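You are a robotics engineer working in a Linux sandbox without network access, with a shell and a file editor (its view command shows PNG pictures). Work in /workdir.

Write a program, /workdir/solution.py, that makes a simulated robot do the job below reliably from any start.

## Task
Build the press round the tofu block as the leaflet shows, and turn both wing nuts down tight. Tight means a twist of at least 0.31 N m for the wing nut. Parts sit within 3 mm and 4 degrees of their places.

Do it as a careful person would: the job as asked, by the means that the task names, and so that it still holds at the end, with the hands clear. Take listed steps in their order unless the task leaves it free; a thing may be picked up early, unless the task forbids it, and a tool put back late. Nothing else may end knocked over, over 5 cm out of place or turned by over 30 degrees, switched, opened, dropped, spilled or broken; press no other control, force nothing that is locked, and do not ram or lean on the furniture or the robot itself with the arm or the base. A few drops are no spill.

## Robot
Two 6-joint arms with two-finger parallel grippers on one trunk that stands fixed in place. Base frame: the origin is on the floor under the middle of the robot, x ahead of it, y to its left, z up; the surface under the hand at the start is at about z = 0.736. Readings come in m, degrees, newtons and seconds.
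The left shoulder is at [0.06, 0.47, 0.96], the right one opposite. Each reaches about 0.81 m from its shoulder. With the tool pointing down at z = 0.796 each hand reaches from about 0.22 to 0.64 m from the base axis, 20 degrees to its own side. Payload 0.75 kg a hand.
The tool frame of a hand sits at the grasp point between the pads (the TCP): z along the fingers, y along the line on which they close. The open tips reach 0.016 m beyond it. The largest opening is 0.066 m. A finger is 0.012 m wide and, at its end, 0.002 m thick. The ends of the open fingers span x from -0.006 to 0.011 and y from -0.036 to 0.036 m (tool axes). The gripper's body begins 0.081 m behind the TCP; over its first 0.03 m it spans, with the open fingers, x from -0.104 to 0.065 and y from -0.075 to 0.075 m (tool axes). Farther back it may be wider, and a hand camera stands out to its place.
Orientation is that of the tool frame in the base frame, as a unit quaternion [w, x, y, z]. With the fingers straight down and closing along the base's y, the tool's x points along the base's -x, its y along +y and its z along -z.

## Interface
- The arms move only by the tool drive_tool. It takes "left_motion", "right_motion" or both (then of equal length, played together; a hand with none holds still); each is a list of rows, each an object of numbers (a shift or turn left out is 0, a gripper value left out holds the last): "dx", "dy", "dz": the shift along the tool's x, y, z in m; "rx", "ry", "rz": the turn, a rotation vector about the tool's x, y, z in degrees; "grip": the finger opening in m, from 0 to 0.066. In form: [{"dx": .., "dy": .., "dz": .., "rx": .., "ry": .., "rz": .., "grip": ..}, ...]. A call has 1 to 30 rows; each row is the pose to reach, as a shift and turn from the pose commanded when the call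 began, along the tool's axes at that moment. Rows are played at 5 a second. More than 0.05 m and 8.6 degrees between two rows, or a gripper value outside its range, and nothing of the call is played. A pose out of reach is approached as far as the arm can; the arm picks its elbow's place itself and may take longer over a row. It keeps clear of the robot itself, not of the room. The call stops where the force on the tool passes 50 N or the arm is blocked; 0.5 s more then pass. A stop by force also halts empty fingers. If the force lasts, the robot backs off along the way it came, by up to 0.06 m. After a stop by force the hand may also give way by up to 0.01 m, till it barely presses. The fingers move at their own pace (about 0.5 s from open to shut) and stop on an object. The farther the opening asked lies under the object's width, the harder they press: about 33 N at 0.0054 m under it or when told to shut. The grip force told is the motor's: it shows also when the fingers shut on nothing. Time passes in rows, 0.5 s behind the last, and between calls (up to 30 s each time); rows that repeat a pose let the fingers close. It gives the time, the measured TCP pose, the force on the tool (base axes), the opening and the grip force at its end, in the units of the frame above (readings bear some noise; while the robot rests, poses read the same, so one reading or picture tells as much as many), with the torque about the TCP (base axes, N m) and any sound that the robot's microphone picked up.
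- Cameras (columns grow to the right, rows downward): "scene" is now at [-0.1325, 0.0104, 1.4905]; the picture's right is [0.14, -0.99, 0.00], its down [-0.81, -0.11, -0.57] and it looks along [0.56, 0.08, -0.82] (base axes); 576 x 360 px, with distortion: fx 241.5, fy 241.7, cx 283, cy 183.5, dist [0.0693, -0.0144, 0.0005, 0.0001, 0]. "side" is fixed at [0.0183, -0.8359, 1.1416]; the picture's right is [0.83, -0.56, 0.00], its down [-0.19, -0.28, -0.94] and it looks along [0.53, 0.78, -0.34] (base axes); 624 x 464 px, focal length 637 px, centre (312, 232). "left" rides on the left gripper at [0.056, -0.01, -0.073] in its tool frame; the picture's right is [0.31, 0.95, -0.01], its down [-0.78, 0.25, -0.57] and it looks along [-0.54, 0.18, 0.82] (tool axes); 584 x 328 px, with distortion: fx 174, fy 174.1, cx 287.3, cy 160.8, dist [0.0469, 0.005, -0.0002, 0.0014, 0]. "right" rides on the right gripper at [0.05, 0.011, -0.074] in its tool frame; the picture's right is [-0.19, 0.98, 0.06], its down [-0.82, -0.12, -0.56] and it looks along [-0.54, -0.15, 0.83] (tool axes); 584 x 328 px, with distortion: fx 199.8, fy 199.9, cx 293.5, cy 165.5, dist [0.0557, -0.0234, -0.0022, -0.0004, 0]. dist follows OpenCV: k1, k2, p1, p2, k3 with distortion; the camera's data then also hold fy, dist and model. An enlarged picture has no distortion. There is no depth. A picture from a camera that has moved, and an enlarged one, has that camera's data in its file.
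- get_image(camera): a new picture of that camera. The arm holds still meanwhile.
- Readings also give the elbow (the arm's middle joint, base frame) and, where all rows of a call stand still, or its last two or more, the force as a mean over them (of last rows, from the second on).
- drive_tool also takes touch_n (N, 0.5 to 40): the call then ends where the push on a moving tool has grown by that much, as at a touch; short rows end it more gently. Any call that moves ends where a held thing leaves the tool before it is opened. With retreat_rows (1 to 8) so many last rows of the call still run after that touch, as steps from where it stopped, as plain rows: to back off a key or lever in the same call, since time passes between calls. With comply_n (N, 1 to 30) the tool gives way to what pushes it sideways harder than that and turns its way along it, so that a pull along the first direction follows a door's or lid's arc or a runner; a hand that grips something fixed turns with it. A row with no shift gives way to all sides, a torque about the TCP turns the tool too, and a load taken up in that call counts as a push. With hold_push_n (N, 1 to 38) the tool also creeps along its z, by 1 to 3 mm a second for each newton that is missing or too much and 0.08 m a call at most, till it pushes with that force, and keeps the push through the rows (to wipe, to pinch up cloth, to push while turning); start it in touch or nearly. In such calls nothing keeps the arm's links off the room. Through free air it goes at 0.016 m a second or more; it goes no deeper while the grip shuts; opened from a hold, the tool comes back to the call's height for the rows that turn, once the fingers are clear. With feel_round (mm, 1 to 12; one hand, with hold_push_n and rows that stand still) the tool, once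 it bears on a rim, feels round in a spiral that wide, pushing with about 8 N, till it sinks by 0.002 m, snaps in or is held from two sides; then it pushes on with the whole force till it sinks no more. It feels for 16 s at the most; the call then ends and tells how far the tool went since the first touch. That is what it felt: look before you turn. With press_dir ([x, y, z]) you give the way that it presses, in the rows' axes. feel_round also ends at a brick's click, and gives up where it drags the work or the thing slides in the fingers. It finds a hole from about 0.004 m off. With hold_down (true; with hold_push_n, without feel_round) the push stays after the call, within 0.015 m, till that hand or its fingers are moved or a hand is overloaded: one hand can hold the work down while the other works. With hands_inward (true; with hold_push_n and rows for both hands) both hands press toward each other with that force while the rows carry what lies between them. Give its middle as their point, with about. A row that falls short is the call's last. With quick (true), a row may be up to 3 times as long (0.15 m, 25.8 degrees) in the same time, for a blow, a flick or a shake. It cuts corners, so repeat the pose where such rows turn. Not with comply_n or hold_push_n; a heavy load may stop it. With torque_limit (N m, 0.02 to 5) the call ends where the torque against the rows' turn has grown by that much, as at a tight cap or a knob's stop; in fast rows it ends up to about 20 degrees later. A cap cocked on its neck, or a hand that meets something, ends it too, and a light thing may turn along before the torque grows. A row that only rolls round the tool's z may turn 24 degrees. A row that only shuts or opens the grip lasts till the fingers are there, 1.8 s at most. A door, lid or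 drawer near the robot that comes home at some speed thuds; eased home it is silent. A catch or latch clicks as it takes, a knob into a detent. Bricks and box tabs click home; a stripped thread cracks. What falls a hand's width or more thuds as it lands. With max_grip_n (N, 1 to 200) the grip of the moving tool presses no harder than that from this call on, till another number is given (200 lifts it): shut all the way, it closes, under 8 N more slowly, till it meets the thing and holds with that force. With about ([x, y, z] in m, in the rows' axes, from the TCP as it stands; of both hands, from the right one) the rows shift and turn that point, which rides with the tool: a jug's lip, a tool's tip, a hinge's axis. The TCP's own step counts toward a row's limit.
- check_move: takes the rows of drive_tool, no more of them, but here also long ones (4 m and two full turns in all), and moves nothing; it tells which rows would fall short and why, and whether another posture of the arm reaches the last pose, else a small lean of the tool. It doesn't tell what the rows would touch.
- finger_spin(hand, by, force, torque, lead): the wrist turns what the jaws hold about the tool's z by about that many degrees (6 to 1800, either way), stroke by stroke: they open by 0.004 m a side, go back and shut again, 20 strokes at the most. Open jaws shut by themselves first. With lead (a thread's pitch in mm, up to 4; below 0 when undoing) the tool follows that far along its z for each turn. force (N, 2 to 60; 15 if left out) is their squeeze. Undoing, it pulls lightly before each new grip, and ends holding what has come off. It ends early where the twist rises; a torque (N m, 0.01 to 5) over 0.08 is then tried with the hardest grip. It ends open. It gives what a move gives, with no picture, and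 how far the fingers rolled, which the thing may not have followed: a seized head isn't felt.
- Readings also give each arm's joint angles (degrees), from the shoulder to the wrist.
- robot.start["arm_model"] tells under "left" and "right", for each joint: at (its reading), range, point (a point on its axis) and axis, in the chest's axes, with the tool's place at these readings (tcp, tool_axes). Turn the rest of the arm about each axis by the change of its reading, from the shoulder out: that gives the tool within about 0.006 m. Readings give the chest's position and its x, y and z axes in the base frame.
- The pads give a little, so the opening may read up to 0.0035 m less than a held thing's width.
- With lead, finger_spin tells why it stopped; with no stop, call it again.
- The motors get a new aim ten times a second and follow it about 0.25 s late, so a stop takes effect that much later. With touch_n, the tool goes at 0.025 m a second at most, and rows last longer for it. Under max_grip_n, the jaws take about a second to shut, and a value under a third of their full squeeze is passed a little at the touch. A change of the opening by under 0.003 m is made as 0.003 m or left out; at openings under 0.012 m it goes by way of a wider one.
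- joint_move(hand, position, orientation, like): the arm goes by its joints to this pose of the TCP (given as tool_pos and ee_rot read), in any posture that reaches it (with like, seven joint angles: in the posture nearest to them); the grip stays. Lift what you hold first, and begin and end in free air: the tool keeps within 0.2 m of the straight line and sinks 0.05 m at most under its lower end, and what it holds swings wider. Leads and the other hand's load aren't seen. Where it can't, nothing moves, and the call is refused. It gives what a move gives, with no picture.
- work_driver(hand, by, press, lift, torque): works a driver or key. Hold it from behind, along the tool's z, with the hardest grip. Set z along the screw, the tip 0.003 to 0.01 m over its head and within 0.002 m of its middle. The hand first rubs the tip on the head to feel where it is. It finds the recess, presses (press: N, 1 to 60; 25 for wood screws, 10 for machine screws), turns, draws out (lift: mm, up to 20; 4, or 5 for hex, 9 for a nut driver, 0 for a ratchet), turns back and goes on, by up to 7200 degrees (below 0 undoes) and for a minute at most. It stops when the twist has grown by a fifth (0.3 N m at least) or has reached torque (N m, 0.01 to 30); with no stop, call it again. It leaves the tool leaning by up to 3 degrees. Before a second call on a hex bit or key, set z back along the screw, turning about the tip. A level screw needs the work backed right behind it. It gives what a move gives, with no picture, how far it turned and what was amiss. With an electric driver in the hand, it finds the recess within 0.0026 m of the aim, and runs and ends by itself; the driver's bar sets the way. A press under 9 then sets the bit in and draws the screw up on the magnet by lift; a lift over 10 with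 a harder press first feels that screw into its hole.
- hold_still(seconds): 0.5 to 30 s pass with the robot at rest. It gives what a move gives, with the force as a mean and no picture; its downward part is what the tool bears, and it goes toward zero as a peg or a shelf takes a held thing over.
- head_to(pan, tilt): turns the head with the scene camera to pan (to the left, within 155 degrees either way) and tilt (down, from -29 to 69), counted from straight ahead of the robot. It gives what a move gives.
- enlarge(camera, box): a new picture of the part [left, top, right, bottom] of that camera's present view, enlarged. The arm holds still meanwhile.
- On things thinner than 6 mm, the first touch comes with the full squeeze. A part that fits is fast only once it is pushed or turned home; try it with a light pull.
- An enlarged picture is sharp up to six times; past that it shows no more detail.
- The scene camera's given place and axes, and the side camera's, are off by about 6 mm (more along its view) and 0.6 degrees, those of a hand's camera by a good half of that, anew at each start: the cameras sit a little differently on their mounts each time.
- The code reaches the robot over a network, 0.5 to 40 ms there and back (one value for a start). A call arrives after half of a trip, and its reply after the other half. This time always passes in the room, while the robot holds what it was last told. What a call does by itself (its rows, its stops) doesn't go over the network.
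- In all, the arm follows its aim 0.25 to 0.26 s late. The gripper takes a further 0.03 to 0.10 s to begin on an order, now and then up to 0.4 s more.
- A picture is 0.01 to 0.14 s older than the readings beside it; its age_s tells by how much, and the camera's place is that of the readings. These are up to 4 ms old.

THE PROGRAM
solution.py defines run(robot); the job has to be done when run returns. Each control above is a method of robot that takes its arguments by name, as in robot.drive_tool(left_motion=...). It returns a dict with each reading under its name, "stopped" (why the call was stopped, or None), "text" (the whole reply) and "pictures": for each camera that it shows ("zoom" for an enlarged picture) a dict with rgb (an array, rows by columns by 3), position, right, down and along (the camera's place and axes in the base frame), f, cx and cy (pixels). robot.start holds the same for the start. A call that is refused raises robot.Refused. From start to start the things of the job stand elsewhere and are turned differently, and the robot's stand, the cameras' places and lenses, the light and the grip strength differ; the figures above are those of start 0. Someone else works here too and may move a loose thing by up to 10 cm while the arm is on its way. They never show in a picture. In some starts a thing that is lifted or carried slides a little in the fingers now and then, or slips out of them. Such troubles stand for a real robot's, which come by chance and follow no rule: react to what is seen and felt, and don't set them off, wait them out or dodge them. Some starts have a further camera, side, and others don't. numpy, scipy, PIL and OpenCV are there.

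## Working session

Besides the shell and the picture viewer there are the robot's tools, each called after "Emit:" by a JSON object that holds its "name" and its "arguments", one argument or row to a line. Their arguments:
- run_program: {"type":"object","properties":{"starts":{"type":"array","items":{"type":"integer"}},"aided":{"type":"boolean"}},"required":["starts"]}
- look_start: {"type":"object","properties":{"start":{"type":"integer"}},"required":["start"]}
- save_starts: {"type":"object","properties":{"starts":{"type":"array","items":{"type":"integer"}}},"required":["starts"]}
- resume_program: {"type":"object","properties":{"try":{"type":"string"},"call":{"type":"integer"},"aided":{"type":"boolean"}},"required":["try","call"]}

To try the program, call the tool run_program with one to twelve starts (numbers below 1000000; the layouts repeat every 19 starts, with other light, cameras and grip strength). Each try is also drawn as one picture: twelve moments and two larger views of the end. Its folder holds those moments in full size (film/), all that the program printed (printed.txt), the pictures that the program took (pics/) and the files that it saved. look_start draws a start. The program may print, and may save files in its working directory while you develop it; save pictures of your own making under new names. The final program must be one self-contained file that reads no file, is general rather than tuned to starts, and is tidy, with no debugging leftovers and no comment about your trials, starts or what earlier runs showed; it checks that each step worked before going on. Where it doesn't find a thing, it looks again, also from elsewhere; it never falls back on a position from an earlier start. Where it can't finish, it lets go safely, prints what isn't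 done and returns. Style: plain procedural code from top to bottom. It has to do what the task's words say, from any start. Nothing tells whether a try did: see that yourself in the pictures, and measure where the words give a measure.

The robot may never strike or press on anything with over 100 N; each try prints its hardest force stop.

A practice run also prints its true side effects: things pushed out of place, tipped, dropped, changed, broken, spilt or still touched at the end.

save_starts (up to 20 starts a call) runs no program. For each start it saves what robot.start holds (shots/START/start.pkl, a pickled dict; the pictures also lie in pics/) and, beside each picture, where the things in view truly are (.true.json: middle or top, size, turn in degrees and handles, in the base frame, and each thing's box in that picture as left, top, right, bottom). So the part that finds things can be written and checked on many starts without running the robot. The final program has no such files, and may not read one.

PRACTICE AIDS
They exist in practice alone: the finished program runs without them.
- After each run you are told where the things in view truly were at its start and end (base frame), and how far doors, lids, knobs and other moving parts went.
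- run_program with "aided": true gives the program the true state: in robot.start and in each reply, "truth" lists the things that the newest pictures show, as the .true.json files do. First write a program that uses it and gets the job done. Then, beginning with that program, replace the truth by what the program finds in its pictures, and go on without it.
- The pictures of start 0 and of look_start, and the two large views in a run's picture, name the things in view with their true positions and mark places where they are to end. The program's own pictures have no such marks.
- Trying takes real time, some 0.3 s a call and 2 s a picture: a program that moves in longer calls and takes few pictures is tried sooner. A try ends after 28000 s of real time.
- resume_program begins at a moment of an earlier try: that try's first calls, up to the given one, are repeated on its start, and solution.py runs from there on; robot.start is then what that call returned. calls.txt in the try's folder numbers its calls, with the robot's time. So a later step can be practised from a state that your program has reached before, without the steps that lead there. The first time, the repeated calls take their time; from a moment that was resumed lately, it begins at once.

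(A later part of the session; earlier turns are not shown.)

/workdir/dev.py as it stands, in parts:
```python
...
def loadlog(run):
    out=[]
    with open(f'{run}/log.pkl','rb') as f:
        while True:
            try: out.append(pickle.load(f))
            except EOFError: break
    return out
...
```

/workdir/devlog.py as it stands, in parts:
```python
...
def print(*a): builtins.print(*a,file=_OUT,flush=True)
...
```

```bash
cd /workdir && cat src/a_geometry.py src/e_kinematics.py devlog.py build.py ed.py o.sh nl.sh m.py
```

```text
"""Builds the tofu press round the tofu block and tightens both wing nuts.

The parts are found by fitting their shapes to the edges in the pictures. The same fit tells where a hand truly is
and how a part sits in its fingers, so every part is aimed by sight and checked once it has been let go.
"""
import itertools

import cv2
import numpy as np
from scipy.ndimage import gaussian_filter1d
from scipy.spatial import ConvexHull
from scipy.spatial.transform import Rotation

MM = 0.001
DEG = np.pi / 180
X, Y, Z = np.eye(3)


class Failed(Exception):
    """A step did not work."""


# ---------------------------------------------------------------- geometry

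def unit(v):
    return v / (np.linalg.norm(v, axis=-1, keepdims=True) + 1e-12)


def length(v):
    return float(np.linalg.norm(v))


def wrap(angle, period=2 * np.pi):
    return (angle + period / 2) % period - period / 2


def ramp(value, low, high):
    return np.clip((value - low) / (high - low), 0, 1)


def interpolate(wanted, marks, rows):
    return np.stack([np.interp(wanted, marks, column) for column in np.transpose(rows)], 1)


def shift(by):
    pose = np.eye(4)
    pose[:3, 3] = by
    return pose


def turn(vector, about=(0, 0, 0)):
    pose = np.eye(4)
    pose[:3, :3] = cv2.Rodrigues(np.array(vector, float))[0]
    pose[:3, 3] = about - pose[:3, :3] @ about
    return pose


def turn_vector(pose):
    return Rotation.from_matrix(pose[:3, :3]).as_rotvec()


def inverse(pose):
    result = np.eye(4)
    result[:3, :3] = pose[:3, :3].T
    result[:3, 3] = -pose[:3, 3] @ pose[:3, :3]
    return result


def carry_points(pose, points):
    return np.asarray(points) @ pose[:3, :3].T + pose[:3, 3]


def twist(vector, about):
    """The motion that turns by vector[3:] about a point and shifts by vector[:3]."""
    return shift(vector[:3]) @ turn(vector[3:], about)


def difference(pose, goal):
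    """The shift and turn that take pose to goal."""
    return np.r_[goal[:3, 3] - pose[:3, 3], turn_vector(goal @ inverse(pose))]


def turned_like(seat, pose):
    """The seat, turned end for end if the pose is."""
    return seat @ turn(Z * np.pi * (pose[:3, 0] @ seat[:3, 0] < 0))


def offset_from(pose, seat):
    return difference(turned_like(seat, pose), pose)


def between(pose, goal, share):
    return twist(difference(pose, goal) * share, pose[:3, 3]) @ pose


def yaw_of(pose):
    return np.arctan2(pose[1, 0], pose[0, 0])


def level_pose(place, yaw):
    return shift(place) @ turn(Z * yaw)


# ---------------------------------------------------------------- the arms' kinematics
# Joints, in radians and with the same sense on both sides: waist, shoulder, elbow, forearm roll, wrist, hand roll.

UPPER_ARM, UPPER_ARM_LEAN, FOREARM, HAND = 0.30585, 11.22 * DEG, 0.3, 0.2
JOINT_AXES = np.array([Z, Y, Y, Z, Y, Z])
LOWEST = np.array([-150, -60, 26, -100, 14, -168]) * DEG
HIGHEST = np.array([150, 69, 150, 100, 120, 168]) * DEG
TABLE = 0.736
MIDDLE = np.array([0.45, 0, TABLE])


def solve_joints(arm, poses):
    """The joints that give these tool poses. Out of reach, the elbow comes out below its limit."""
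    axes = poses[..., :3, :3]
    wrist = poses[..., :3, 3] - HAND * axes[..., 2] - arm["shoulder"]
    span = np.linalg.norm(wrist, axis=-1)
    waist = np.arctan2(wrist[..., 1], wrist[..., 0])
    bend = np.arccos(np.clip((span ** 2 - UPPER_ARM ** 2 - FOREARM ** 2) / (2 * UPPER_ARM * FOREARM), -1, 1))
    upper = np.arccos(wrist[..., 2] / span) - np.arctan2(FOREARM * np.sin(bend), UPPER_ARM + FOREARM * np.cos(bend))
    forearm = Rotation.from_euler("ZY", np.stack([waist, upper + bend], -1)).as_matrix()
    rest = np.swapaxes(forearm, -1, -2) @ axes
    return np.stack([waist, upper - UPPER_ARM_LEAN, bend + UPPER_ARM_LEAN, np.arctan2(rest[..., 1, 2], rest[..., 0, 2]),
                     np.arccos(np.clip(rest[..., 2, 2], -1, 1)), np.arctan2(rest[..., 2, 1], -rest[..., 2, 0])], -1)


def arm_frames(arm, joints):
    """The frame behind each joint, and last the tool's."""
    elbow = UPPER_ARM * (np.sin(UPPER_ARM_LEAN) * X + np.cos(UPPER_ARM_LEAN) * Z)
    frames = [shift(arm["shoulder"])]
    for link, axis, angle in zip((0, 0, elbow, FOREARM * Z, 0, 0), JOINT_AXES, joints):
        frames.append(frames[-1] @ shift(link) @ turn(axis * angle))
    return np.array(frames[1:] + [frames[-1] @ shift(HAND * Z)])


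def within_limits(joints):
    return ((joints > LOWEST) & (joints < HIGHEST)).all(-1)


# ---------------------------------------------------------------- where a hand truly is
# An arm's error is a shift and turn of the whole arm, a stretch of the room, a shift of the tool, the joints' offsets,
# a wobble of two wrist joints, and a remainder that holds only near the present pose. A Kalman filter follows it.

WHOLE, STRETCH, TOOL, OFFSETS, WOBBLE, LOCAL = slice(6), 6, slice(7, 10), slice(10, 16), slice(16, 20), slice(20, 26)
ERROR_SPREAD = np.r_[[10 * MM] * 3, [0.6 * DEG] * 3, 0.015, [0.8 * MM] * 3, np.r_[0.7, 0.4, 0.3, 2.2, 2.4, 1.8] * DEG,
                     [0.15 * DEG] * 4, [0.35 * MM] * 3, [0.07 * DEG] * 3]


def joint_offsets(error, joints):
    offsets = error[OFFSETS] + 0 * joints
    offsets[..., 3:5] += error[WOBBLE][:2] * np.sin(joints[..., 3:5]) + error[WOBBLE][2:] * np.cos(joints[..., 3:5])
    return offsets


def stretched(poses, factor):
    poses = np.array(poses)
    poses[..., :3, 3] = MIDDLE + (poses[..., :3, 3] - MIDDLE) * factor
    return poses


def true_pose(arm, joints, change=0):
    """Where the tool is when the joints read so."""
    error = arm["error"] + change
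    pose = stretched(arm_frames(arm, joints + joint_offsets(error, joints))[-1], 1 + error[STRETCH])
    return twist(error[WHOLE], MIDDLE) @ pose @ shift(error[TOOL]) @ twist(error[LOCAL], 0 * Z)


def hand_pose(arm):
    return true_pose(arm, arm["joints"])


def joints_for(arm, poses):
    """What the joints must read for the tool to be truly at these poses."""
    error = arm["error"]
    poses = inverse(twist(error[WHOLE], MIDDLE)) @ poses @ inverse(shift(error[TOOL]) @ twist(error[LOCAL], 0 * Z))
    joints = solve_joints(arm, stretched(poses, 1 / (1 + error[STRETCH])))
    return joints - joint_offsets(error, joints - error[OFFSETS])


def error_effects(arm, joints):
    pose = true_pose(arm, joints)
    return np.array([difference(pose, true_pose(arm, joints, 1e-5 * way)) for way in np.eye(len(ERROR_SPREAD))]).T / 1e-5


def learn_error(arm, joints, pose, doubt):
    """Takes in that the tool was seen at this pose, with that doubt left, while the joints read so."""
    effects = error_effects(arm, joints)
    expected = effects @ arm["doubt"] @ effects.T
    gain = np.linalg.solve(expected, effects @ arm["doubt"]).T
    for _ in range(2):
        arm["error"] = arm["error"] + gain @ difference(true_pose(arm, joints), pose)
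    arm["doubt"] = arm["doubt"] - gain @ (expected - doubt) @ gain.T


def forget_error(arm, which, factor=1.0):
    arm["error"][which] = 0
    arm["doubt"][which, :] = arm["doubt"][:, which] = 0
    own = np.arange(len(ERROR_SPREAD))[which]
    arm["doubt"][own, own] = (factor * ERROR_SPREAD[which]) ** 2


import pickle, time
np.set_printoptions(suppress=True, linewidth=200, precision=1)
U6=np.r_[[MM]*3,[DEG]*3]
class Log:
    def __init__(s, robot):
        s.robot=robot; s.start=robot.start; s.Refused=robot.Refused; s.n=globals().get('CALL',0); s.last=None
        s.f=open('log.pkl','wb'); s.rec('start',{},robot.start)
    def rec(s,name,kw,r):
        r=dict(r); r['n']=s.n; r['pictures']={k:{a:b for a,b in v.items() if a!='rgb'} for k,v in r.get('pictures',{}).items()}
        pickle.dump((name,kw,r),s.f); s.f.flush()
    def __getattr__(s,name):
        if name.startswith('__'): raise AttributeError(name)
        def f(**kw):
            s.n+=1
            r=getattr(s.robot,name)(**kw); s.rec(name,kw,r)
            if 'time' in r: s.last=r
            if r.get('stopped'): print('  [%d] STOP'%s.n,name,r['stopped'])
            snd=[k+': '+str(v) for k,v in r.items() if 'sound' in k.lower() or 'heard' in k.lower() or 'out of reach' in k]
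            if snd: print('  [%d]'%s.n,snd)
            return r
        return f
import zlib, base64, builtins
_OUT=open('out.txt','w')
def print(*a): builtins.print(*a,file=_OUT,flush=True)
def say(*a): print(*a); builtins.print(*a)
_fit_hand=fit_hand; ROB=[None]; _make_view=make_view
def make_view(picture,grey,pose):
    v=_make_view(picture,grey,pose); v['grey']=grey; return v
def _overlay(view,bodies,others):
    im=cv2.resize(view['rgb'],None,fx=2,fy=2,interpolation=cv2.INTER_CUBIC)
    s=visible_samples(view,list(bodies),list(others)+view.get('hiding',[]),5)
    for p,c in zip(s['pixel'],s['crease']):
        q=((p+0.5)*2-0.5).round().astype(int)
        im[max(q[1],0):q[1]+2,max(q[0],0):q[0]+2]=(0,255,255) if c else (255,0,255)
    return im
def fit_hand(arm,own,other,bodies,freedoms,others=()):
    P=true_pose(arm,own[0]['joints']); r=_fit_hand(arm,own,other,bodies,freedoms,others)
    if freedoms:
        n=ROB[0].n; t=freedoms[-1]['members'][0]
        for i,v in enumerate(own+other): cv2.imwrite('look%03d_%d.jpg'%(n,i),_overlay(v,bodies,others)[...,::-1])
        print('  [%d] look'%n,t['kind'],'m %.2f/%d'%(t['match'],t['seen']),'views',*['%.2f'%v['match'] for v in own+other],'hand',(difference(P,r[0])/U6).round(1),'moved',(freedoms[-1]['basis']@freedoms[-1]['amount']/U6).round(1))
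    return r
def truth(cell):
    if 'truth' not in cell['robot'].start: return
    T=cell['robot'].get_image(camera='scene')['truth']; b=[t for t in T if t['name']=='press base']
    if b: print('   TRUE base',b[0]['centre'],b[0]['yaw'],*['|'+''.join(w[0] for w in t['name'].split()[:2])+' %d %d %d'%tuple(((np.array(t['centre'])-b[0]['centre'])/MM).round()) for t in T if t is not b[0] and length((np.array(t['centre'])-b[0]['centre'])[:2])<.125])
def save(cell):
    truth(cell)
    c={k:v for k,v in cell.items() if k not in('robot','shapes')}; sh=[p.pop('shape') for p in cell['parts']]
    c['sizes']=[s['size'] for s in sh]
    open('cell%03d.pkl'%cell['robot'].n,'wb').write(pickle.dumps(c)); print('  checkpoint',cell['robot'].n)
    for p,s in zip(cell['parts'],sh): p['shape']=s
def reshape(cell):
    cell['shapes']=part_shapes(cell['size'])
    for p,s in zip(cell['parts'],cell['sizes']): p['shape']=finished(dish_shape(),s) if p['kind']=='dish' else cell['shapes'][p['kind']]
def begin(robot):
    robot=ROB[0]=Log(robot)
    if 'STATE' in globals():
        cell,pics=pickle.loads(zlib.decompress(base64.b64decode(STATE))); cell['robot']=robot; reshape(cell)
        robot.start=dict(robot.start,pictures={k:dict(v,rgb=np.zeros(v['rgb'],np.uint8)) for k,v in pics.items()})
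        return cell
    cell=survey(robot); save(cell); return cell
def gd(g):
    P=g['pose']; z=P[:3,2]; return 'at %s tilt %.0f lean %.0f w%.0f o%.0f'%((carry_points(P,[.0027,0,.016])/MM).round(),np.arctan2(z[0],-z[2])/DEG,np.arcsin(z[1])/DEG,g['width']/MM,g['opening']/MM)
# build.py [script.py|-] [run_dir call]  -> dev solution.py
import sys,glob,pickle,zlib,base64,json
from dev import loadpic
s=''.join(open(f).read() for f in sorted(glob.glob('/workdir/src/*.py')))+open('/workdir/devlog.py').read()
if len(sys.argv)>2:
    run=sys.argv[2]; cell=pickle.load(open('%s/cell%03d.pkl'%(run,int(sys.argv[3])),'rb')); st=run.split('start')[1].split('_')[0].strip('/')
    first=sorted(glob.glob(f'/workdir/runs/*_start{st}/pics/000_left.png'))[0]
    pics={c:loadpic(first.replace('left',c)) for c in('left','right','scene')}
    for p in pics.values(): p['rgb']=p['rgb'].shape
    s+='CALL=%d\n'%int(sys.argv[3])
    s+='STATE=%r\n'%base64.b64encode(zlib.compress(pickle.dumps((cell,pics))))
if sys.argv[1]!='-': s+=open(sys.argv[1]).read()
open('/workdir/solution.py','w').write(s); compile(s,'s','exec')
def sub(f,a,b,n=1):
    import glob
    f=glob.glob('/workdir/src/'+f+'*')[0] if len(f)==1 else f
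    s=open(f).read(); assert a in s,(f,a); assert n==0 or s.count(a)==1,(f,a,s.count(a)); open(f,'w').write(s.replace(a,b))
def func(f,name,new):
    import glob,re
    f=glob.glob('/workdir/src/'+f+'*')[0] if len(f)==1 else f
    s=open(f).read(); m=re.search(r'^def %s\(.*?\n(?=\n\n|\n?\Z)'%name,s,re.S|re.M); assert m,(f,name)
    open(f,'w').write(s[:m.start()]+new.strip('\n')+'\n'+s[m.end():] if new else s[:m.start()]+s[m.end()+2:])
# o.sh run_start [from-pattern-call] : condensed out.txt
sed -e 's/views [0-9. ]*hand \[[^]]*\]//' -e 's/  */ /g' -e 's/\[ /[/g' -e 's/\. / /g' -e 's/np.True_/slide/;s/np.False_/carry/;s/array//' runs/$1/out.txt | cut -c1-${W:-170}
W=900 ./o.sh $1 | awk "/$2/,0" | grep "NUT\|stroke\|TURNED\|DOWN\|Trouble\|STOP\|TRUE" | sed 's/TRUE.*|cb/cb/;s/np.float64//' | awk '/stroke/{ printf "[%s %s %s] ", (NF>9?$(NF-2):""),(NF>9?$(NF-1):""),$NF; next} /NUT/{printf "%s ", $3; y=$NF; next} {print substr($0,1,90), y}'
# m.py run cols scale names...
import sys,glob,cv2,numpy as np
run=glob.glob('/workdir/runs/%03d_*'%int(sys.argv[1]) if sys.argv[1].isdigit() else '/workdir/runs/'+sys.argv[1])[0]; cols=int(sys.argv[2]); W=int(sys.argv[3])
fs=[f for n in sys.argv[4:] for f in sorted(glob.glob(run+'/'+n))]; ims=[cv2.imread(f) for f in fs]
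ims=[cv2.resize(i,(W,W*i.shape[0]//i.shape[1]),interpolation=cv2.INTER_AREA if i.shape[1]>W else cv2.INTER_CUBIC) for i in ims]; h=max(i.shape[0] for i in ims)
M=np.zeros((h*((len(ims)+cols-1)//cols),W*cols,3),np.uint8)
for k,i in enumerate(ims):
    cv2.putText(i,fs[k].split('/')[-1][:-4],(3,12),0,.4,(0,255,255)); M[(k//cols)*h:(k//cols)*h+i.shape[0],(k%cols)*W:(k%cols+1)*W]=i
cv2.imwrite('/tmp/m.png',M)
```

View /workdir/start0/pics/000_scene.png

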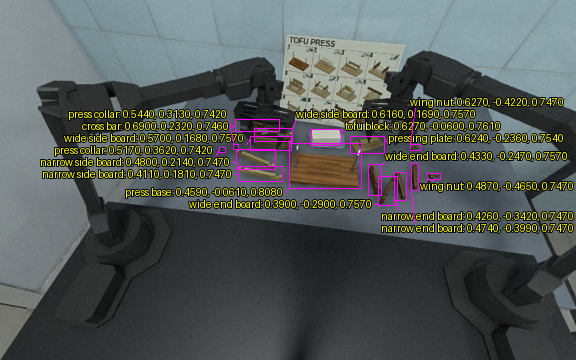

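```bash
cd /workdir && ./nl.sh 024_start5 "PLAN nut" | cut -c1-700 | head -30; echo; ./nl.sh 024_start8 "PLAN nut" | cut -c1-700 | head -30; ls runs | tail -12
```

```text
7.02 7.00 7.24 [  181:-0.01] 6.30 [  179:0.01] 5.91 [  181:0.01] 5.16 [  180:0.01] 4.65 [  180:0.02] 3.40 [  180:0.01] 3.35 [  179:0.02] 2.29 [  182:0.01] 1.62 [  179:0.00] DOWN ((28.291787174828084), carry) 89.6
 cb 0 1 41 |pc 0 -103 55 |pc -1 105 55 |wn 0 -104 71 89.6
6.97 6.55 7.06 [  183:0.02] 6.50 [  180:0.00] 5.87 [  179:0.04] 5.30 [  181:0.04] 4.65 [  179:0.06] 3.86 [  180:-0.01] 3.26 [  180:0.06] 2.39 [  180:-0.01] 1.65 [  180:0.04] DOWN ((28.28306052856811), carry) 85.0
 cb 1 1 41 |pc -10 -103 55 |pc 10 104 55 |wn -10 -104 71 |wn 10 104 71 85.0
1.67 0.75 [165:-0.01 170:0.01 175:0.06] 0.51 [171:0.05 176:0.05 181:0.02] 0.13 [170:-0.03 175:-0.01 180:-0.03] -0.75 [171:0.04 176:0.04 181:0.04] TURNED ((12.487830798019427), carry) 84.5
 cb 1 -1 39 |pc -9 -104 53 |pc 10 103 54 |wn -10 -104 69 |wn 10 104 71 84.5
1.52 1.68 [174:0.04 180:0.06 181:0.04] 0.77 [170:-0.01 175:0.04 180:0.03] 0.49 [171:0.03 176:0.05 180:0.05] -0.41 [155:0.32 156:0.36 157:0.46] TURNED ((12.171926203408455), slide) 84.6
 cb 1 -1 41 |pc -10 -104 55 |pc 11 103 55 |wn -11 -103 70 |wn 11 104 70 84.6
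0.13 -0.08 [  5:0.45] TURNED ((0.09075712110370517), slide) 83.9
 cb 1 -1 41 |pc -10 -104 55 |pc 11 103 55 |wn -11 -103 70 |wn 11 104 70 83.9
-0.42 0.02  [1200] STOP drive_tool stopped in row 2 (left hand): the held thing left the tool; the co 84.2
 [1201] STOP joint_move stopped (left hand): the held thing left the tool; the commanded p 84.2
Trouble: stopped in row 2 (left hand): the held thing left the tool; the commanded pose is 84.2
-0.22 0.24 [  4:0.48] TURNED ((0.0715584993317675), slide) 82.7
 cb 1 -1 41 |pc -13 -104 55 |pc 13 103 55 |wn -14 -103 70 |wn 13 103 70 82.7

5.71 5.56 5.71 [  180:0.07] 4.83 [  181:0.00] 4.32 [  180:0.07] 3.98 [  179:0.05] 3.05 [  180:0.04] 2.30 [  181:0.03] 1.68 [  179:0.04] DOWN ((21.984167258120575), carry) 86.1
 cb 1 0 40 |pc 7 103 54 |pc -7 -102 54 |wn -7 -103 70 86.1
Trouble: the nut sits badly in the fingers. 86.1
5.56 5.49 5.67 [  183:0.02] 5.23 [  179:0.02] 4.65 [  180:0.05] 3.81 [  180:0.06] 3.32 [  180:0.03] 2.79 [  181:0.09] 2.12 [  179:-0.01] DOWN ((22.019073843160463), carry) 85.5
 cb -1 -1 40 |pc 8 102 54 |pc -9 -103 54 |wn 8 103 70 |wn -9 -103 70 85.5
1.15 1.19 [169:0.04 174:0.06 179:0.04] 0.66 [174:0.09 176:0.05 179:0.03] -0.01 [174:0.01 179:0.04 181:0.04] -0.66 [48:0.02 52:0.05 57:0.45] TURNED ((10.409143658894182), slide) 84.2
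 cb -1 -2 40 |pc 10 102 55 |pc -10 -103 53 |wn 10 102 70 |wn -11 -103 68 84.2
0.95 1.49 [170:0.01 175:0.02 180:-0.00] 0.92 [172:0.01 178:0.01 179:0.03] 0.16 [170:0.02 175:0.06 180:0.04] -0.79 [60:0.04 64:0.39 65:0.50] TURNED ((10.543534011297746), slide) 84.0
 cb -1 -1 40 |pc 11 103 54 |pc -11 -102 54 |wn 11 103 69 |wn -11 -102 69 84.0
0.24 0.33 [  4:0.48] TURNED ((0.06806784082777906), slide) 83.9
 cb -1 -1 40 |pc 11 103 54 |pc -11 -102 54 |wn 11 103 69 |wn -11 -102 69 83.9
0.17 0.34 [  4:0.49] TURNED ((0.06283185307179595), slide) 84.1
 cb -1 -1 40 |pc 11 103 54 |pc -11 -102 54 |wn 11 103 69 |wn -11 -102 69 84.1
022_start2
023_start1
023_start2
023_start3
023_start4
023_start5
023_start6
024_start1
024_start2
024_start5
024_start7
024_start8
```

```bash
cd /workdir && grep -l "search nut" runs/024_*/out.txt; for s in 1 2 7; do echo == $s; ./o.sh 024_start$s | grep -n "review\|search\|PLAN\|Trouble" | cut -c1-150 | tail -12; done; cat src/d_search.py
```

```text
runs/024_start2/out.txt
== 1
226: review
227: search collar []
228:Trouble: no hand can take the collar where it is.
229: review
230: search collar []
231:Trouble: no hand can take the collar where it is.
232: review
233: search collar []
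234:Trouble: no hand can take the collar where it is.
235: review
236: search collar []
237:Trouble: no hand can take the collar where it is.
== 2
273:PLAN nut 0.0 right at [0 3 9.] tilt 0 lean 0 w40 o66 
349:PLAN nut 4.9 right at [0 0 6.] tilt -40 lean -13 w15 o41 (carry, ([-271.1, 431.6, 0 , 0 , 0 , 90 ]))
352:Trouble: the nut is not where it was.
353: review nut 0.00 [0 0 0.] LOST wide side 0.81 [-0 -0.1 0.5]
354: search nut [('0.76', ([771., 131., 736.])), ('0.66', array([784., 123., 736.]))]
355:Trouble: no hand can take the nut where it is.
356: review wide side 0.81 [0 0 -0.] nut 0.76 [-0.1 0 0.3]
357:Trouble: no hand can take the nut where it is.
358: review wide side 0.81 [-0 0 0.] nut 0.74 [-0.1 -0 0.5]
359:Trouble: no hand can take the nut where it is.
360: review wide side 0.81 [0 0 0.] nut 0.75 [0 -0.1 0.4]
361:Trouble: no hand can take the nut where it is.
== 7
606: review wide side 0.83 [0.4 -0.7 0.2] wide side 0.75 [0 0 0.] LOST
607: search wide side [('0.75', ([614., 216., 736.])), ('0.75', array([614., 216., 736.]))]
610:Trouble: a nut is not on its rod.
611: review wide side 0.78 [0 0 -0.1]
612: search wide side [('0.75', ([614., 216., 736.])), ('0.74', array([614., 216., 736.]))]
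615:Trouble: a nut is not on its rod.
616: review wide side 0.78 [0 0 -0.]
617: search wide side [('0.75', ([614., 216., 736.])), ('0.75', array([614., 216., 736.]))]
620:Trouble: a nut is not on its rod.
621: review wide side 0.78 [-0 0 0.]
622: search wide side [('0.75', ([614., 216., 736.])), ('0.75', array([614., 216., 736.]))]
625:Trouble: a nut is not on its rod.
# ---------------------------------------------------------------- searching for parts

def covered_by(view, bodies):
    """The pixels that these bodies cover."""
    mask = np.zeros(view["valid"].shape, np.uint8)
    for body in bodies:
        for solid in body["shape"]["solids"]:
            pixels, depth = project(view, carry_points(body["pose"], solid["corners"]))
            if (depth > 0.005).sum() > 2:
                cv2.fillConvexPoly(mask, cv2.convexHull(pixels[depth > 0.005].round().astype(np.int32)), 1)
    return cv2.dilate(mask, np.ones((3, 3), np.uint8)) > 0


def values_at(view, image, points):
    pixels = (project(view, points)[0] + 0.5).clip(0, np.array(image.shape[::-1]) - 1).astype(int)
    return image[pixels[..., 1], pixels[..., 0]]


def likely_poses(view, shape, rest, area, known):
    """Poses in which the shape's outline would suit the colours in the view, with their scores.

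    rest is how it lies and how high, area is (x from, x to, y from, y to), and known bodies may hide it.
    """
    bisector = shape["face1"] + shape["face2"]
    paint = shape["paint"][0]
    usable = np.flatnonzero(bisector.any(1) & (shape["paint"] == paint) & (shape["trust"] == 1))
    some = np.random.default_rng(0).permutation(usable)[:140]
    radius = np.linalg.norm(shape["core"][some], axis=1).max()
    step = np.clip(radius / 8, 2 * MM, 4 * MM)
    edge = shape["core"][some] + shape["radius"][some, None] * bisector[some]
    inner, outer = edge - 0.5 * step * bisector[some], edge + 0.8 * step * bisector[some]
    covered = covered_by(view, known + view.get("hiding", []))
    fresh = view["paints"][..., paint] * view["valid"] * ~covered
    painted, bare = fresh + 0.55 * covered, 1 - fresh
    places = np.mgrid[area[0]:area[1]:step, area[2]:area[3]:step, 0:1].reshape(3, -1).T
    middle = carry_points(rest, inner.mean(0))
    places = places[values_at(view, cv2.dilate(fresh, np.ones((15, 15), np.uint8)), places + middle * Z) > 0.4]
    poses, scores = [], []
    for yaw in np.arange(0, np.pi if abs(rest[2, 2]) > 0.9 else 2 * np.pi, step / radius):
        pose = turn(Z * yaw) @ shift(-middle * [1, 1, 0]) @ rest
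        cover = values_at(view, painted, places[:, None] + carry_points(pose, inner[:14])).mean(1)
        best = np.argsort(-cover)[:400]
        spots = places[best[cover[best] > 0.45]][:, None]
        inside, outside = spots + carry_points(pose, inner), spots + carry_points(pose, outer)
        sight = (inside - view["pose"][:3, 3]) @ pose[:3, :3]
        rim = (sight * shape["face1"][some]).sum(2) * (sight * shape["face2"][some]).sum(2) < 0
        suits = values_at(view, painted, inside) * (0.3 + 0.7 * values_at(view, bare, outside))
        score = (suits * rim).sum(1) / (rim.sum(1) + 1)
        for best in np.argsort(-score)[:12]:
            poses.append(shift(spots[best, 0]) @ pose)
            scores.append(score[best])
    return [(scores[i], poses[i]) for i in np.argsort(scores)[::-1] if scores[i] > 0.35]


def same_place(pose, other, radius):
    turned = np.sqrt(max(0, 1 - (pose[:3, 0] @ other[:3, 0]) ** 2)) + length(pose[:3, 2] - other[:3, 2])
    return length(pose[:3, 3] - other[:3, 3]) + turned * radius < 0.1 * radius + 9 * MM


def search(views, shape, rests, area, known, tries=6):
    """The bodies of this shape that the views seem to show, the likeliest first."""
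    guesses = [guess for view in views for rest in rests for guess in likely_poses(view, shape, rest, area, known)]
    radius = np.linalg.norm(shape["core"], axis=1).max()
    tried, found = [], []
    for score, pose in sorted(guesses, key=lambda guess: -guess[0]):
        if len(tried) < tries and not any(same_place(pose, other, radius) for other in tried):
            tried.append(pose)
            body = dict(shape=shape, pose=pose)
            fit(views, [body], [sliding(body, 3 * MM, 4 * MM / radius)], known)
            body["merit"] = 0.75 * body["match"] + 0.25 * score
            found.append(body)
    return sorted(found, key=lambda body: -body["merit"])
```

```bash
cd /workdir && ls runs/024_start2 | grep -v "look\|cell" ; cat > /tmp/q.py <<'E'
import sys,glob,pickle,numpy as np
from dev import loadlog
for r in sorted(glob.glob('runs/02[1-4]_*')):
    try: L=loadlog(r)
    except Exception as e: print(r,'ERR',e); continue
    last={}; out=[]
    for name,kw,rep in L:
        if rep.get('stopped') and 'left the tool' in rep['stopped'] and name=='drive_tool': out.append('DROP@%d t=%.0f'%(rep['n'],rep['time']))
    T=L[0][2].get('truth',[])
    print(r,len(L),[ (np.array(t['centre'])[:2]*1000).round().astype(int).tolist() for t in T if 'nut' in t['name'] or 'collar' in t['name']],out)
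E
PYTHONPATH=$PYTHONPATH:/workdir python /tmp/q.py | head -30; cat src/c_vision.py
```

```text
calls.txt
film
film.png
log.pkl
out.txt
pics
printed.txt
solution.py
runs/021_start0 276 [[517, 362], [544, 313], [487, -465], [627, -422]] ['DROP@196 t=377']
runs/021_start2 405 [[486, 398], [675, 360], [470, -447], [753, -348]] []
runs/021_start3 359 [[531, 491], [447, 453], [562, -353], [690, -345]] []
runs/021_start6 1025 [[499, 366], [570, 376], [647, -468], [575, -435]] ['DROP@63 t=160']
runs/022_start2 250 [[486, 398], [675, 360], [470, -447], [753, -348]] []
runs/023_start1 498 [[642, 281], [728, 327], [702, -362], [614, -439]] []
runs/023_start2 1391 [[486, 398], [675, 360], [470, -447], [753, -348]] []
runs/023_start3 421 [[531, 491], [447, 453], [562, -353], [690, -345]] []
runs/023_start4 1541 [[643, 395], [485, 420], [570, -411], [671, -285]] []
runs/023_start5 569 [[629, 376], [526, 378], [550, -430], [763, -367]] []
runs/023_start6 381 [[499, 366], [570, 376], [647, -468], [575, -435]] ['DROP@65 t=162', 'DROP@311 t=523']
runs/024_start1 366 [[642, 281], [728, 327], [702, -362], [614, -439]] ['DROP@146 t=286']
runs/024_start2 577 [[486, 398], [675, 360], [470, -447], [753, -348]] []
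runs/024_start5 1230 [[629, 376], [526, 378], [550, -430], [763, -367]] ['DROP@1200 t=1679']
runs/024_start7 1525 [[472, 353], [570, 356], [587, -478], [644, -465]] ['DROP@1488 t=2085']
runs/024_start8 1234 [[571, 357], [524, 392], [727, -431], [655, -441]] []
# ---------------------------------------------------------------- pictures

def camera_pose(picture):
    axes = np.stack([picture["right"], picture["down"], picture["along"]], 1)
    pose = shift(picture["position"])
    pose[:3, :3] = Rotation.from_matrix(axes).as_matrix()
    return pose


def project(view, points):
    local = carry_points(inverse(view["pose"]), points)
    depth = local[..., 2]
    return local[..., :2] / np.maximum(depth, 1e-4)[..., None] * view["f"] + view["centre"], depth


def pixel_rays(view, pixels):
    flat = (pixels - view["centre"]) / view["f"]
    return np.concatenate([flat, np.ones_like(flat[..., :1])], -1) @ view["pose"][:3, :3].T


def on_level(view, pixels, height):
    rays = pixel_rays(view, pixels)
    eye = view["pose"][:3, 3]
    return eye + rays * (height - eye[2]) / np.minimum(rays[..., 2:], -1e-3)


def table_grey(picture, table):
    """The colour that the bare table has in this camera."""
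    rgb = cv2.blur(picture["rgb"].astype(np.float32), (3, 3))[::2, ::2]
    view = dict(pose=camera_pose(picture), f=picture["f"], centre=np.array([picture["cx"], picture["cy"]]))
    rows, columns = np.indices(rgb.shape[:2]) * 2.0
    spots = on_level(view, np.stack([columns, rows], -1), table)
    colours = rgb[(abs(spots[..., 0] - 0.48) < 0.22) & (abs(spots[..., 1]) < 0.5)] + 1
    colours = colours[colours.sum(1) > 0.6 * np.percentile(colours.sum(1), 70)]
    tints = np.log(colours[:, 0] / colours[:, 2])
    return np.median(colours[tints < np.percentile(tints, 20) + 0.12], 0)


def make_view(picture, grey, pose):
    """A picture without distortion and colour cast, with maps of how well each pixel suits each paint."""
    rgb = picture["rgb"].astype(np.float32)
    f, cx, cy = picture["f"], picture["cx"], picture["cy"]
    height, width = rgb.shape[:2]
    valid = np.ones((height, width), np.uint8)
    if np.any(picture.get("dist", 0)):
        lens = np.array([[f, 0, cx], [0, picture["fy"], cy], [0, 0, 1.0]])
        ideal = np.array([[f, 0, cx], [0, f, cy], [0, 0, 1.0]])
        maps = cv2.initUndistortRectifyMap(lens, np.array(picture["dist"], float), None, ideal, (width, height), 5)
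        rgb = cv2.remap(rgb, *maps, cv2.INTER_CUBIC, borderMode=cv2.BORDER_REPLICATE).clip(0)
        valid = cv2.remap(valid, *maps, cv2.INTER_NEAREST)
    valid = cv2.erode(valid, np.ones((7, 7), np.uint8), borderValue=0)
    picture = dict(rgb=rgb.clip(0, 255).astype(np.uint8))
    rgb = rgb / grey.astype(np.float32)
    red, green, blue = cv2.split(rgb)
    light = 0.3 * red + 0.55 * green + 0.15 * blue
    tones = cv2.merge([light, 0.7 * (red - blue), 1.2 * (green - (red + blue) / 2)])
    red, green, blue = cv2.split(cv2.GaussianBlur(rgb, (0, 0), 0.8))
    warmth = (red - blue) / (red + 0.05)
    wood = ramp(warmth, 0.2, 0.33)
    white = np.maximum(ramp(warmth, 0.04, 0.1) * ramp(red, 0.7, 1.1), ramp(light, 1.25, 1.5)) * ramp(warmth, 0.42, 0.3)
    leaf = ramp((green - red) / (green + 0.08), 0.1, 0.25) * ramp((green - blue) / (green + 0.08), -0.03, 0.04)
    plain = 1 - np.maximum(np.maximum(wood, leaf), 0.6 * white)
    cool, black = ramp(warmth, 0.02, -0.06), ramp(red, 0.95, 0.6) * (1 - wood)
    paints = np.stack([plain, wood, white, leaf, cool, black, np.full_like(red, 0.8)], -1)
    return dict(pose=pose, f=f, centre=np.array([cx, cy]) - 0.5, tones=tones, paints=paints, valid=valid > 0,
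                rgb=picture["rgb"])


def in_picture(view, pixels, depth):
    height, width = view["valid"].shape
    columns = np.clip(pixels[..., 0], 0, width - 1).astype(int)
    rows = np.clip(pixels[..., 1], 0, height - 1).astype(int)
    return view["valid"][rows, columns] & (depth > 0.02)


def read_at(image, pixels):
    spots = pixels.reshape(len(pixels), -1, 2).astype(np.float32)
    values = cv2.remap(image, spots, None, cv2.INTER_LINEAR, borderMode=cv2.BORDER_REPLICATE)
    return values.reshape(pixels.shape[:-1] + image.shape[2:])


# ---------------------------------------------------------------- fitting shapes to edges

def first_hits(eye, points, bodies):
    """Where the rays from eye through points first meet a body (1 is at the point), and the paint there."""
    reach = np.full(len(points), np.inf)
    paint = np.full(len(points), PLAIN)
    ways = unit(points - eye)
    for body in bodies:
        axes = body["pose"][:3, :3]
        start = (eye - body["pose"][:3, 3]) @ axes
        for solid in body["shape"]["solids"]:
            to_middle = axes @ (solid["middle"] - start)
            grown = body.get("margin", 0) - solid["skin"]
            span = solid["span"] + 2 * body.get("margin", 0)
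            near = np.flatnonzero(to_middle @ to_middle - (ways @ to_middle) ** 2 < span ** 2)
            if not len(near):
                continue
            outside = solid["planes"][:, :3] @ start + solid["planes"][:, 3] - grown
            rate = (points[near] - eye) @ (axes @ solid["planes"][:, :3].T)
            crossing = -outside / np.where(abs(rate) < 1e-12, 1e-12, rate)
            enter = np.where(rate < 0, crossing, 0).max(1)
            leave = np.where(rate >= 0, crossing, np.inf).min(1)
            hit = (enter < leave) & (enter < reach[near]) & (enter > 0)
            reach[near[hit]] = enter[hit]
            paint[near[hit]] = solid["paint"]
    return reach, paint


def visible_samples(view, bodies, others, spacing):
    """Points on those edges of the bodies that the view shows, about so many pixels apart."""
    eye = view["pose"][:3, 3]
    found = []
    for number, body in enumerate(bodies):
        shape = body["shape"]
        sight = unit(shape["core"] - carry_points(inverse(body["pose"]), eye))
        facing1, facing2 = -(sight * shape["face1"]).sum(1), -(sight * shape["face2"]).sum(1)
        bisector = shape["face1"] + shape["face2"]
        flank = ~bisector.any(1)
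        across = np.cross(shape["along"], sight)
        slant = np.linalg.norm(across, axis=1)
        across = unit(across) * np.where((across * bisector).sum(1) < 0, -1, 1)[:, None]
        crease = np.minimum(facing1, facing2) > 0.02
        local = shape["core"] + shape["radius"][:, None] * np.where(crease[:, None], unit(bisector), across)
        points = carry_points(body["pose"], local)
        pixels, depth = project(view, points)
        density = view["f"] / np.maximum(depth, 0.02) * MM
        stride = np.clip(np.round(spacing / (density * slant + 1e-6)), 1, 14).astype(int)
        keep = (flank | (np.maximum(facing1, facing2) > 0.02)) & (slant > 0.25) & (shape["step"] % stride == 0)
        keep = np.flatnonzero(keep & in_picture(view, pixels, depth))
        way, out = (project(view, carry_points(body["pose"], local[keep] + 1e-5 * v[keep]))[0] - pixels[keep]
                    for v in (shape["along"], across))
        normal = unit(way)[:, ::-1] * [1, -1]
        normal *= np.where((normal * out).sum(1) < 0, -1, 1)[:, None]
        found.append(dict(body=np.full(len(keep), number), local=local[keep], point=points[keep], pixel=pixels[keep],
                          normal=normal, density=density[keep], crease=crease[keep], paint=shape["paint"][keep],
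                          trust=shape["trust"][keep], line=shape["line"][keep] + 1000 * number,
                          out=across[keep] @ body["pose"][:3, :3].T))
    samples = {name: np.concatenate([one[name] for one in found]) for name in found[0]}
    count = len(samples["point"])
    beside = samples["point"] + samples["out"] * (2.5 * MM / samples["density"])[:, None]
    reach, paint = first_hits(eye, np.concatenate([samples["point"], beside]), bodies + others)
    distance = np.linalg.norm(samples["point"] - eye, axis=1)
    samples["behind"] = np.where(samples["crease"], samples["paint"], paint[count:])
    clear = (1 - reach[:count]) * distance < 0.5 * MM
    return {name: values[clear] for name, values in samples.items()}


def edge_candidates(view, samples, reach):
    """For each sample the offsets of the likeliest edges along its normal, and how good they look."""
    step = 0.5 if reach.max() < 12 else 1.0
    half = int((reach.max() + 4) / step)
    offsets = np.arange(-half, half + 1) * step
    normal = samples["normal"][:, None]
    spots = samples["pixel"][:, None] + offsets[:, None] * normal
    tones = sum(read_at(view["tones"], spots + k * normal[..., ::-1] * [1, -1]) for k in (-1.5, 0, 1.5)) / 3
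    slope = gaussian_filter1d(tones, 0.8 / step, axis=1, order=1) / step
    strength = np.linalg.norm(slope, axis=2)
    contrast = 3 * strength / (tones[..., 0] + 0.3)
    paints = read_at(view["paints"], spots)
    rows = np.arange(len(spots))
    inside = np.roll(paints[rows, :, samples["paint"]], int(2 / step), 1)
    outside = np.roll(paints[rows, :, samples["behind"]], -int(3 / step), 1)
    quality = contrast ** 2 / (contrast ** 2 + 0.1 ** 2) * (0.15 + 0.85 * inside) * (0.3 + 0.7 * outside)
    before, after = np.roll(strength, 1, 1), np.roll(strength, -1, 1)
    quality *= (strength > before) & (strength >= after) & (abs(offsets) <= reach[:, None])
    places = offsets + step * 0.5 * (before - after) / np.minimum(before + after - 2 * strength, -1e-9)
    best = np.argsort(-quality, 1)[:, :4]
    quality = np.take_along_axis(quality, best, 1)
    return np.where(quality > 0, np.take_along_axis(places, best, 1), 0), quality


def freedom(members, about, spread, axes=np.eye(3)):
    """Bodies and views that may move together. spread: the likely shifts and turns along axes, or a covariance."""
    spread = np.array(spread, float)
    if spread.ndim == 2:
        basis = np.linalg.cholesky(spread + 1e-12 * np.eye(6))
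    else:
        basis = (np.kron(np.eye(2), axes) * spread)[:, spread > 0]
    return dict(members=members, about=np.array(about), basis=basis, amount=np.zeros(basis.shape[1]))


def sliding(body, far, angle):
    return freedom([body], body["pose"][:3, 3], [far, far, 0, 0, 0, angle])


def among(thing, things):
    return any(thing is other for other in things)


def sample_rates(view, bodies, samples, freedoms):
    """How far each sample moves along its normal, in pixels, with each way in which things may move."""
    local = carry_points(inverse(view["pose"]), samples["point"])
    normal = samples["normal"]
    pull = np.c_[normal, -(normal * local[:, :2]).sum(1) / local[:, 2]] * (view["f"] / local[:, 2:])
    pull = pull @ view["pose"][:3, :3].T
    blocks = []
    for free in freedoms:
        moves = np.array([among(body, free["members"]) for body in bodies], float) - among(view, free["members"])
        rates = np.c_[pull, np.cross(samples["point"] - free["about"], pull)] @ free["basis"]
        blocks.append(rates * moves[samples["body"], None])
    return np.concatenate(blocks, 1)


def match_edges(rates, places, quality, weight, amount, starts, blurs):
    """Improves several guesses at once while the pull of the edges is narrowed; gives the best and its doubt."""
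    rates, places, quality = (v.astype(np.float32) for v in (rates, places, quality))
    size = len(amount)
    steps = starts
    for blur in blurs:
        misses = places - (steps.astype(np.float32) @ rates.T)[..., None]
        likely = quality * np.exp(-0.5 * np.minimum((misses / blur) ** 2, 40))
        total = likely.sum(2)
        pull = weight * np.minimum(total, 1) * total / (total + 0.1) / (1 + 0.3 * blur ** 2)
        miss = (likely * misses).sum(2) / (total + 1e-9)
        stiffness = (rates.T * pull[:, None]) @ rates + np.eye(size)
        steps = steps + np.linalg.solve(stiffness, ((pull * miss) @ rates - steps - amount)[..., None])[..., 0]
    scores = likely.max(2) @ np.sqrt(weight) - 0.5 * ((steps + amount) ** 2).sum(1)
    return steps[np.argmax(scores)], np.linalg.inv(stiffness[np.argmax(scores)])


def fit(views, bodies, freedoms, others=(), rounds=3, guess=True):
    """Moves what is free till the bodies' edges lie on the pictures' edges. others only hide things.

    Each body gets "seen" (its samples in sight) and "match" (the share of them that found their edge); each freedom
    gets "doubt", the covariance that is left.
    """
    random = np.random.default_rng(0)
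    size = sum(len(free["amount"]) for free in freedoms)
    doubt = np.eye(size)
    for body in bodies:
        body.update(seen=0, match=0.0)
    for view in views:
        view["match"] = 0.0
    for free in freedoms:
        free["doubt"] = free["basis"] @ free["basis"].T
    for lap in range(rounds):
        columns = []
        for number, view in enumerate(views):
            samples = visible_samples(view, bodies, list(others) + view.get("hiding", []), 9 if lap == 0 else 6)
            if len(samples["body"]) < 3:
                continue
            rates = sample_rates(view, bodies, samples, freedoms)
            spread = np.sqrt(((rates @ doubt) * rates).sum(1))
            places, quality = edge_candidates(view, samples, np.minimum(3 * spread + (5 if lap == 1 else 3), 70))
            _, line, counts = np.unique(samples["line"], return_inverse=True, return_counts=True)
            bias = 0.15 ** 2 + (np.where(samples["crease"], 0.2, 0.1) * samples["density"]) ** 2
            weight = samples["trust"] * np.where(samples["crease"], 0.4, 1) / (0.3 ** 2 + counts[line] * bias)
            columns.append((rates, places, quality, weight, spread, samples["body"], np.full(len(weight), number),
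                            samples["trust"] * np.where(samples["behind"] == samples["paint"], 0.3, 1)))
            view["last"] = (samples, places, quality)
        if not columns:
            return
        rates, places, quality, weight, spread, owner, source, worth = (np.concatenate(c) for c in zip(*columns))
        amount = np.concatenate([free["amount"] for free in freedoms])
        starts = np.zeros((1, size))
        blurs = [2.0, 1.4, 1.0, 0.8, 0.8] if lap < rounds - 1 else [1.0, 0.8, 0.8, 0.8]
        wide = np.percentile(spread, 85)
        if guess and lap == 0 and wide > 1.5:
            blur = float(np.clip(0.3 * wide, 2, 7))
            some = random.permutation(len(weight))[:300]
            guesses = random.normal(size=(3000 if wide > 5 else 400, size))
            guesses *= random.uniform(0.2, 1.3, (len(guesses), 1))
            misses = ((places[some] - (guesses @ rates[some].T)[..., None]) / blur).astype(np.float32)
            scores = (quality[some].astype(np.float32) / (1 + misses ** 2)).max(2) @ np.sqrt(weight[some])
            starts = np.r_[starts, guesses[np.argsort(-scores)[:24 if wide > 5 else 8]]]
            blurs = np.geomspace(blur * 1.2, 1.2, 9)
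        step, doubt = match_edges(rates, places, quality, weight, amount, starts, blurs)
        first = 0
        for free in freedoms:
            own = slice(first, first + len(free["amount"]))
            first = own.stop
            motion = twist(free["basis"] @ step[own], free["about"])
            free["amount"] = free["amount"] + step[own]
            free["doubt"] = free["basis"] @ doubt[own, own] @ free["basis"].T
            free["about"] = carry_points(motion, free["about"])
            for member in free["members"]:
                member["pose"] = motion @ member["pose"]
    hits = ramp((quality * np.exp(-0.5 * ((places - (rates @ step)[:, None]) / 1.3) ** 2)).max(1), 0.05, 0.4)
    for number, body in enumerate(bodies):
        own = owner == number
        body.update(seen=int(own.sum()), match=float(hits[own] @ worth[own] / (worth[own].sum() + 1e-9)))
    for number, view in enumerate(views):
        own = source == number
        view["match"] = float(hits[own] @ worth[own] / (worth[own].sum() + 1e-9))
```

```bash
cd /workdir && for s in 023_start2 023_start4 021_start6; do ./o.sh $s | grep -c INSPECT; W=600 ./o.sh $s | grep "INSPECT\|DOUBT" | tail -4; done; grep -h DOUBT runs/02*/out.txt | cut -c1-40 | head -20
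```

```text
21
 INSPECT t 0.00 [-0.7 0 0.6] ns 1.00 [-0.2 -0.7 -0.2] ns 0.99 [0.2 -1.2 0.1] wd 1.00 [0.6 0.1 1.1] wd 1.00 [0.2 -0.3 0.4] wd 0.98 [0.2 -0.5 0.3] wd 1.00 [0.2 0.9 0.3] ne 0.98 [0.9 -0.5 0.3] ne 0.97 [0 0.4 0.4] p 0.95 [-0.5 -0.7 0.3] b 0.98 [-0.9 1 1 ] c 0.61 [-2.2 0.4 0.3] c 0.98 [0.3 0.6 0.6] n 0.97 [0.3 -0.2 -59.8]
 INSPECT t 0.00 [-0.7 0 0.6] ns 1.00 [-0.3 -0.7 -0.2] ns 0.99 [0.2 -1.2 0.1] wd 1.00 [0.5 0.1 1.1] wd 1.00 [0.2 -0.3 0.4] wd 0.97 [0.2 -0.5 0.3] wd 1.00 [0.2 0.9 0.3] ne 0.98 [0.9 -0.5 0.3] ne 0.96 [0.1 0.4 0.4] p 0.90 [-0.7 -0.7 0.2] b 0.98 [-0.9 1 1 ] c 0.61 [-2.2 0.4 0.3] c 0.98 [0.3 0.6 0.6] n 0.97 [0.3 -0.2 -59.8]
 INSPECT t 0.00 [-0.7 0 0.6] ns 1.00 [-0.3 -0.7 -0.2] ns 0.99 [0.1 -1.2 0.1] wd 1.00 [0.5 0.1 1.2] wd 1.00 [0.1 -0.3 0.5] wd 0.98 [0.1 -0.5 0.3] wd 1.00 [0.1 0.9 0.3] ne 0.99 [0.9 -0.5 0.3] ne 0.96 [0 0.4 0.4] p 0.93 [-0.8 -0.8 0.1] b 0.98 [-0.9 1 1 ] c 0.61 [-2.3 0.4 0.3] c 0.98 [0.3 0.6 0.6] n 0.97 [0.3 -0.2 -59.7]
 INSPECT t 0.00 [-0.7 0 0.6] ns 1.00 [-0.2 -0.8 -0.3] ns 0.99 [0.2 -1.2 0.1] wd 1.00 [0.5 0.2 1.2] wd 1.00 [0.2 -0.3 0.5] wd 0.98 [0.2 -0.5 0.3] wd 1.00 [0.1 0.9 0.3] ne 0.98 [0.9 -0.5 0.3] ne 0.97 [0.1 0.4 0.3] p 0.94 [-0.7 -0.8 -0.1] b 0.98 [-0.9 1 1 ] c 0.61 [-2.2 0.4 0.3] c 0.98 [0.3 0.6 0.6] n 0.97 [0.3 -0.2 -59.8]
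21
 INSPECT t 0.00 [-2.5 -0.3 0.2] ns 0.92 [0.6 1.2 0.1] ns 0.94 [0.5 -0.5 0.1] wd 1.00 [0.5 -0.4 0.2] wd 0.95 [0.1 -1.5 -1 ] wd 0.95 [0.3 -0.7 0.3] wd 0.55 [1.1 -1.1 0.1] ne 0.97 [0.9 -0.5 0.5] ne 0.89 [0.1 -0.4 0.6] p 0.97 [-1.1 -1.5 0.7] b 0.91 [2.7 0.6 -2.5] c 0.96 [6.7 0.7 0.3] c 0.79 [-2.3 0.4 0.7] n 0.97 [-4.4 1.2 -18.7]
 INSPECT t 0.00 [-2.5 -0.3 0.2] ns 0.65 [0.5 1 0.2] ns 0.95 [0.5 -0.6 0.2] wd 0.96 [0.6 -0.4 0.3] wd 0.94 [0.1 -1.6 -1.1] wd 0.96 [0.3 -0.7 0.3] wd 0.87 [1.2 -0.8 0.2] ne 0.96 [1 -0.5 0.6] ne 0.96 [0.1 -0.4 0.7] p 0.98 [-0.7 -1.5 0.7] b 0.95 [2.7 0.4 -2.5] c 0.97 [6.8 0.6 0.2] c 0.98 [-2.4 0.4 0.7] n 0.97 [-4.5 1.2 -18.4]
 DOUBT collar 0.054973141461156096 46
 INSPECT t 0.00 [-2.8 -0.9 0.4] ns 0.75 [0.2 -0.1 0.5] ns 0.94 [0.4 -1 0.4] wd 1.00 [0.7 -1.2 0.6] wd 0.95 [-0.2 -2 -0.9] wd 0.94 [-0 -1.7 0.5] wd 0.99 [0.9 -1.2 0.2] ne 0.98 [1 -1.8 0.4] ne 0.96 [-0.3 -1.5 0.4] p 0.98 [-0.4 -3.2 0.9] b 0.93 [1.2 0.5 -3 ] c 0.05 [6.2 -0 0.4] c 0.93 [-3 0.2 0.8] n 0.97 [-4.4 1.1 -18.2]
0
  DOUBT narrow side 0.6726348422741677 9
  DOUBT narrow side 0.5976172748275203 7
  DOUBT narrow side 0.7106597359891995 7
  DOUBT narrow side 0.7106120433996455 7
  DOUBT narrow side 0.742662122984454 64
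  DOUBT narrow side 0.5901798366936271 5
  DOUBT narrow side 0.6517671931595194 5
  DOUBT narrow side 0.567545287081445 17
  DOUBT narrow side 0.7483011266116304 9
  DOUBT narrow side 0.5538396810971452 1
  DOUBT narrow side 0.566219038694082 17
  DOUBT narrow side 0.600826792673398 17
  DOUBT narrow side 0.747843516487553 92
  DOUBT narrow side 0.5909720162440233 1
  DOUBT narrow side 0.7047715406533668 8
  DOUBT collar 0.054973141461156096 46
  DOUBT narrow side 0.7377013672385785 1
  DOUBT narrow side 0.7324500017739377 1
  DOUBT narrow side 0.7361290136590802 1
  DOUBT narrow side 0.7384698277998172 1
```

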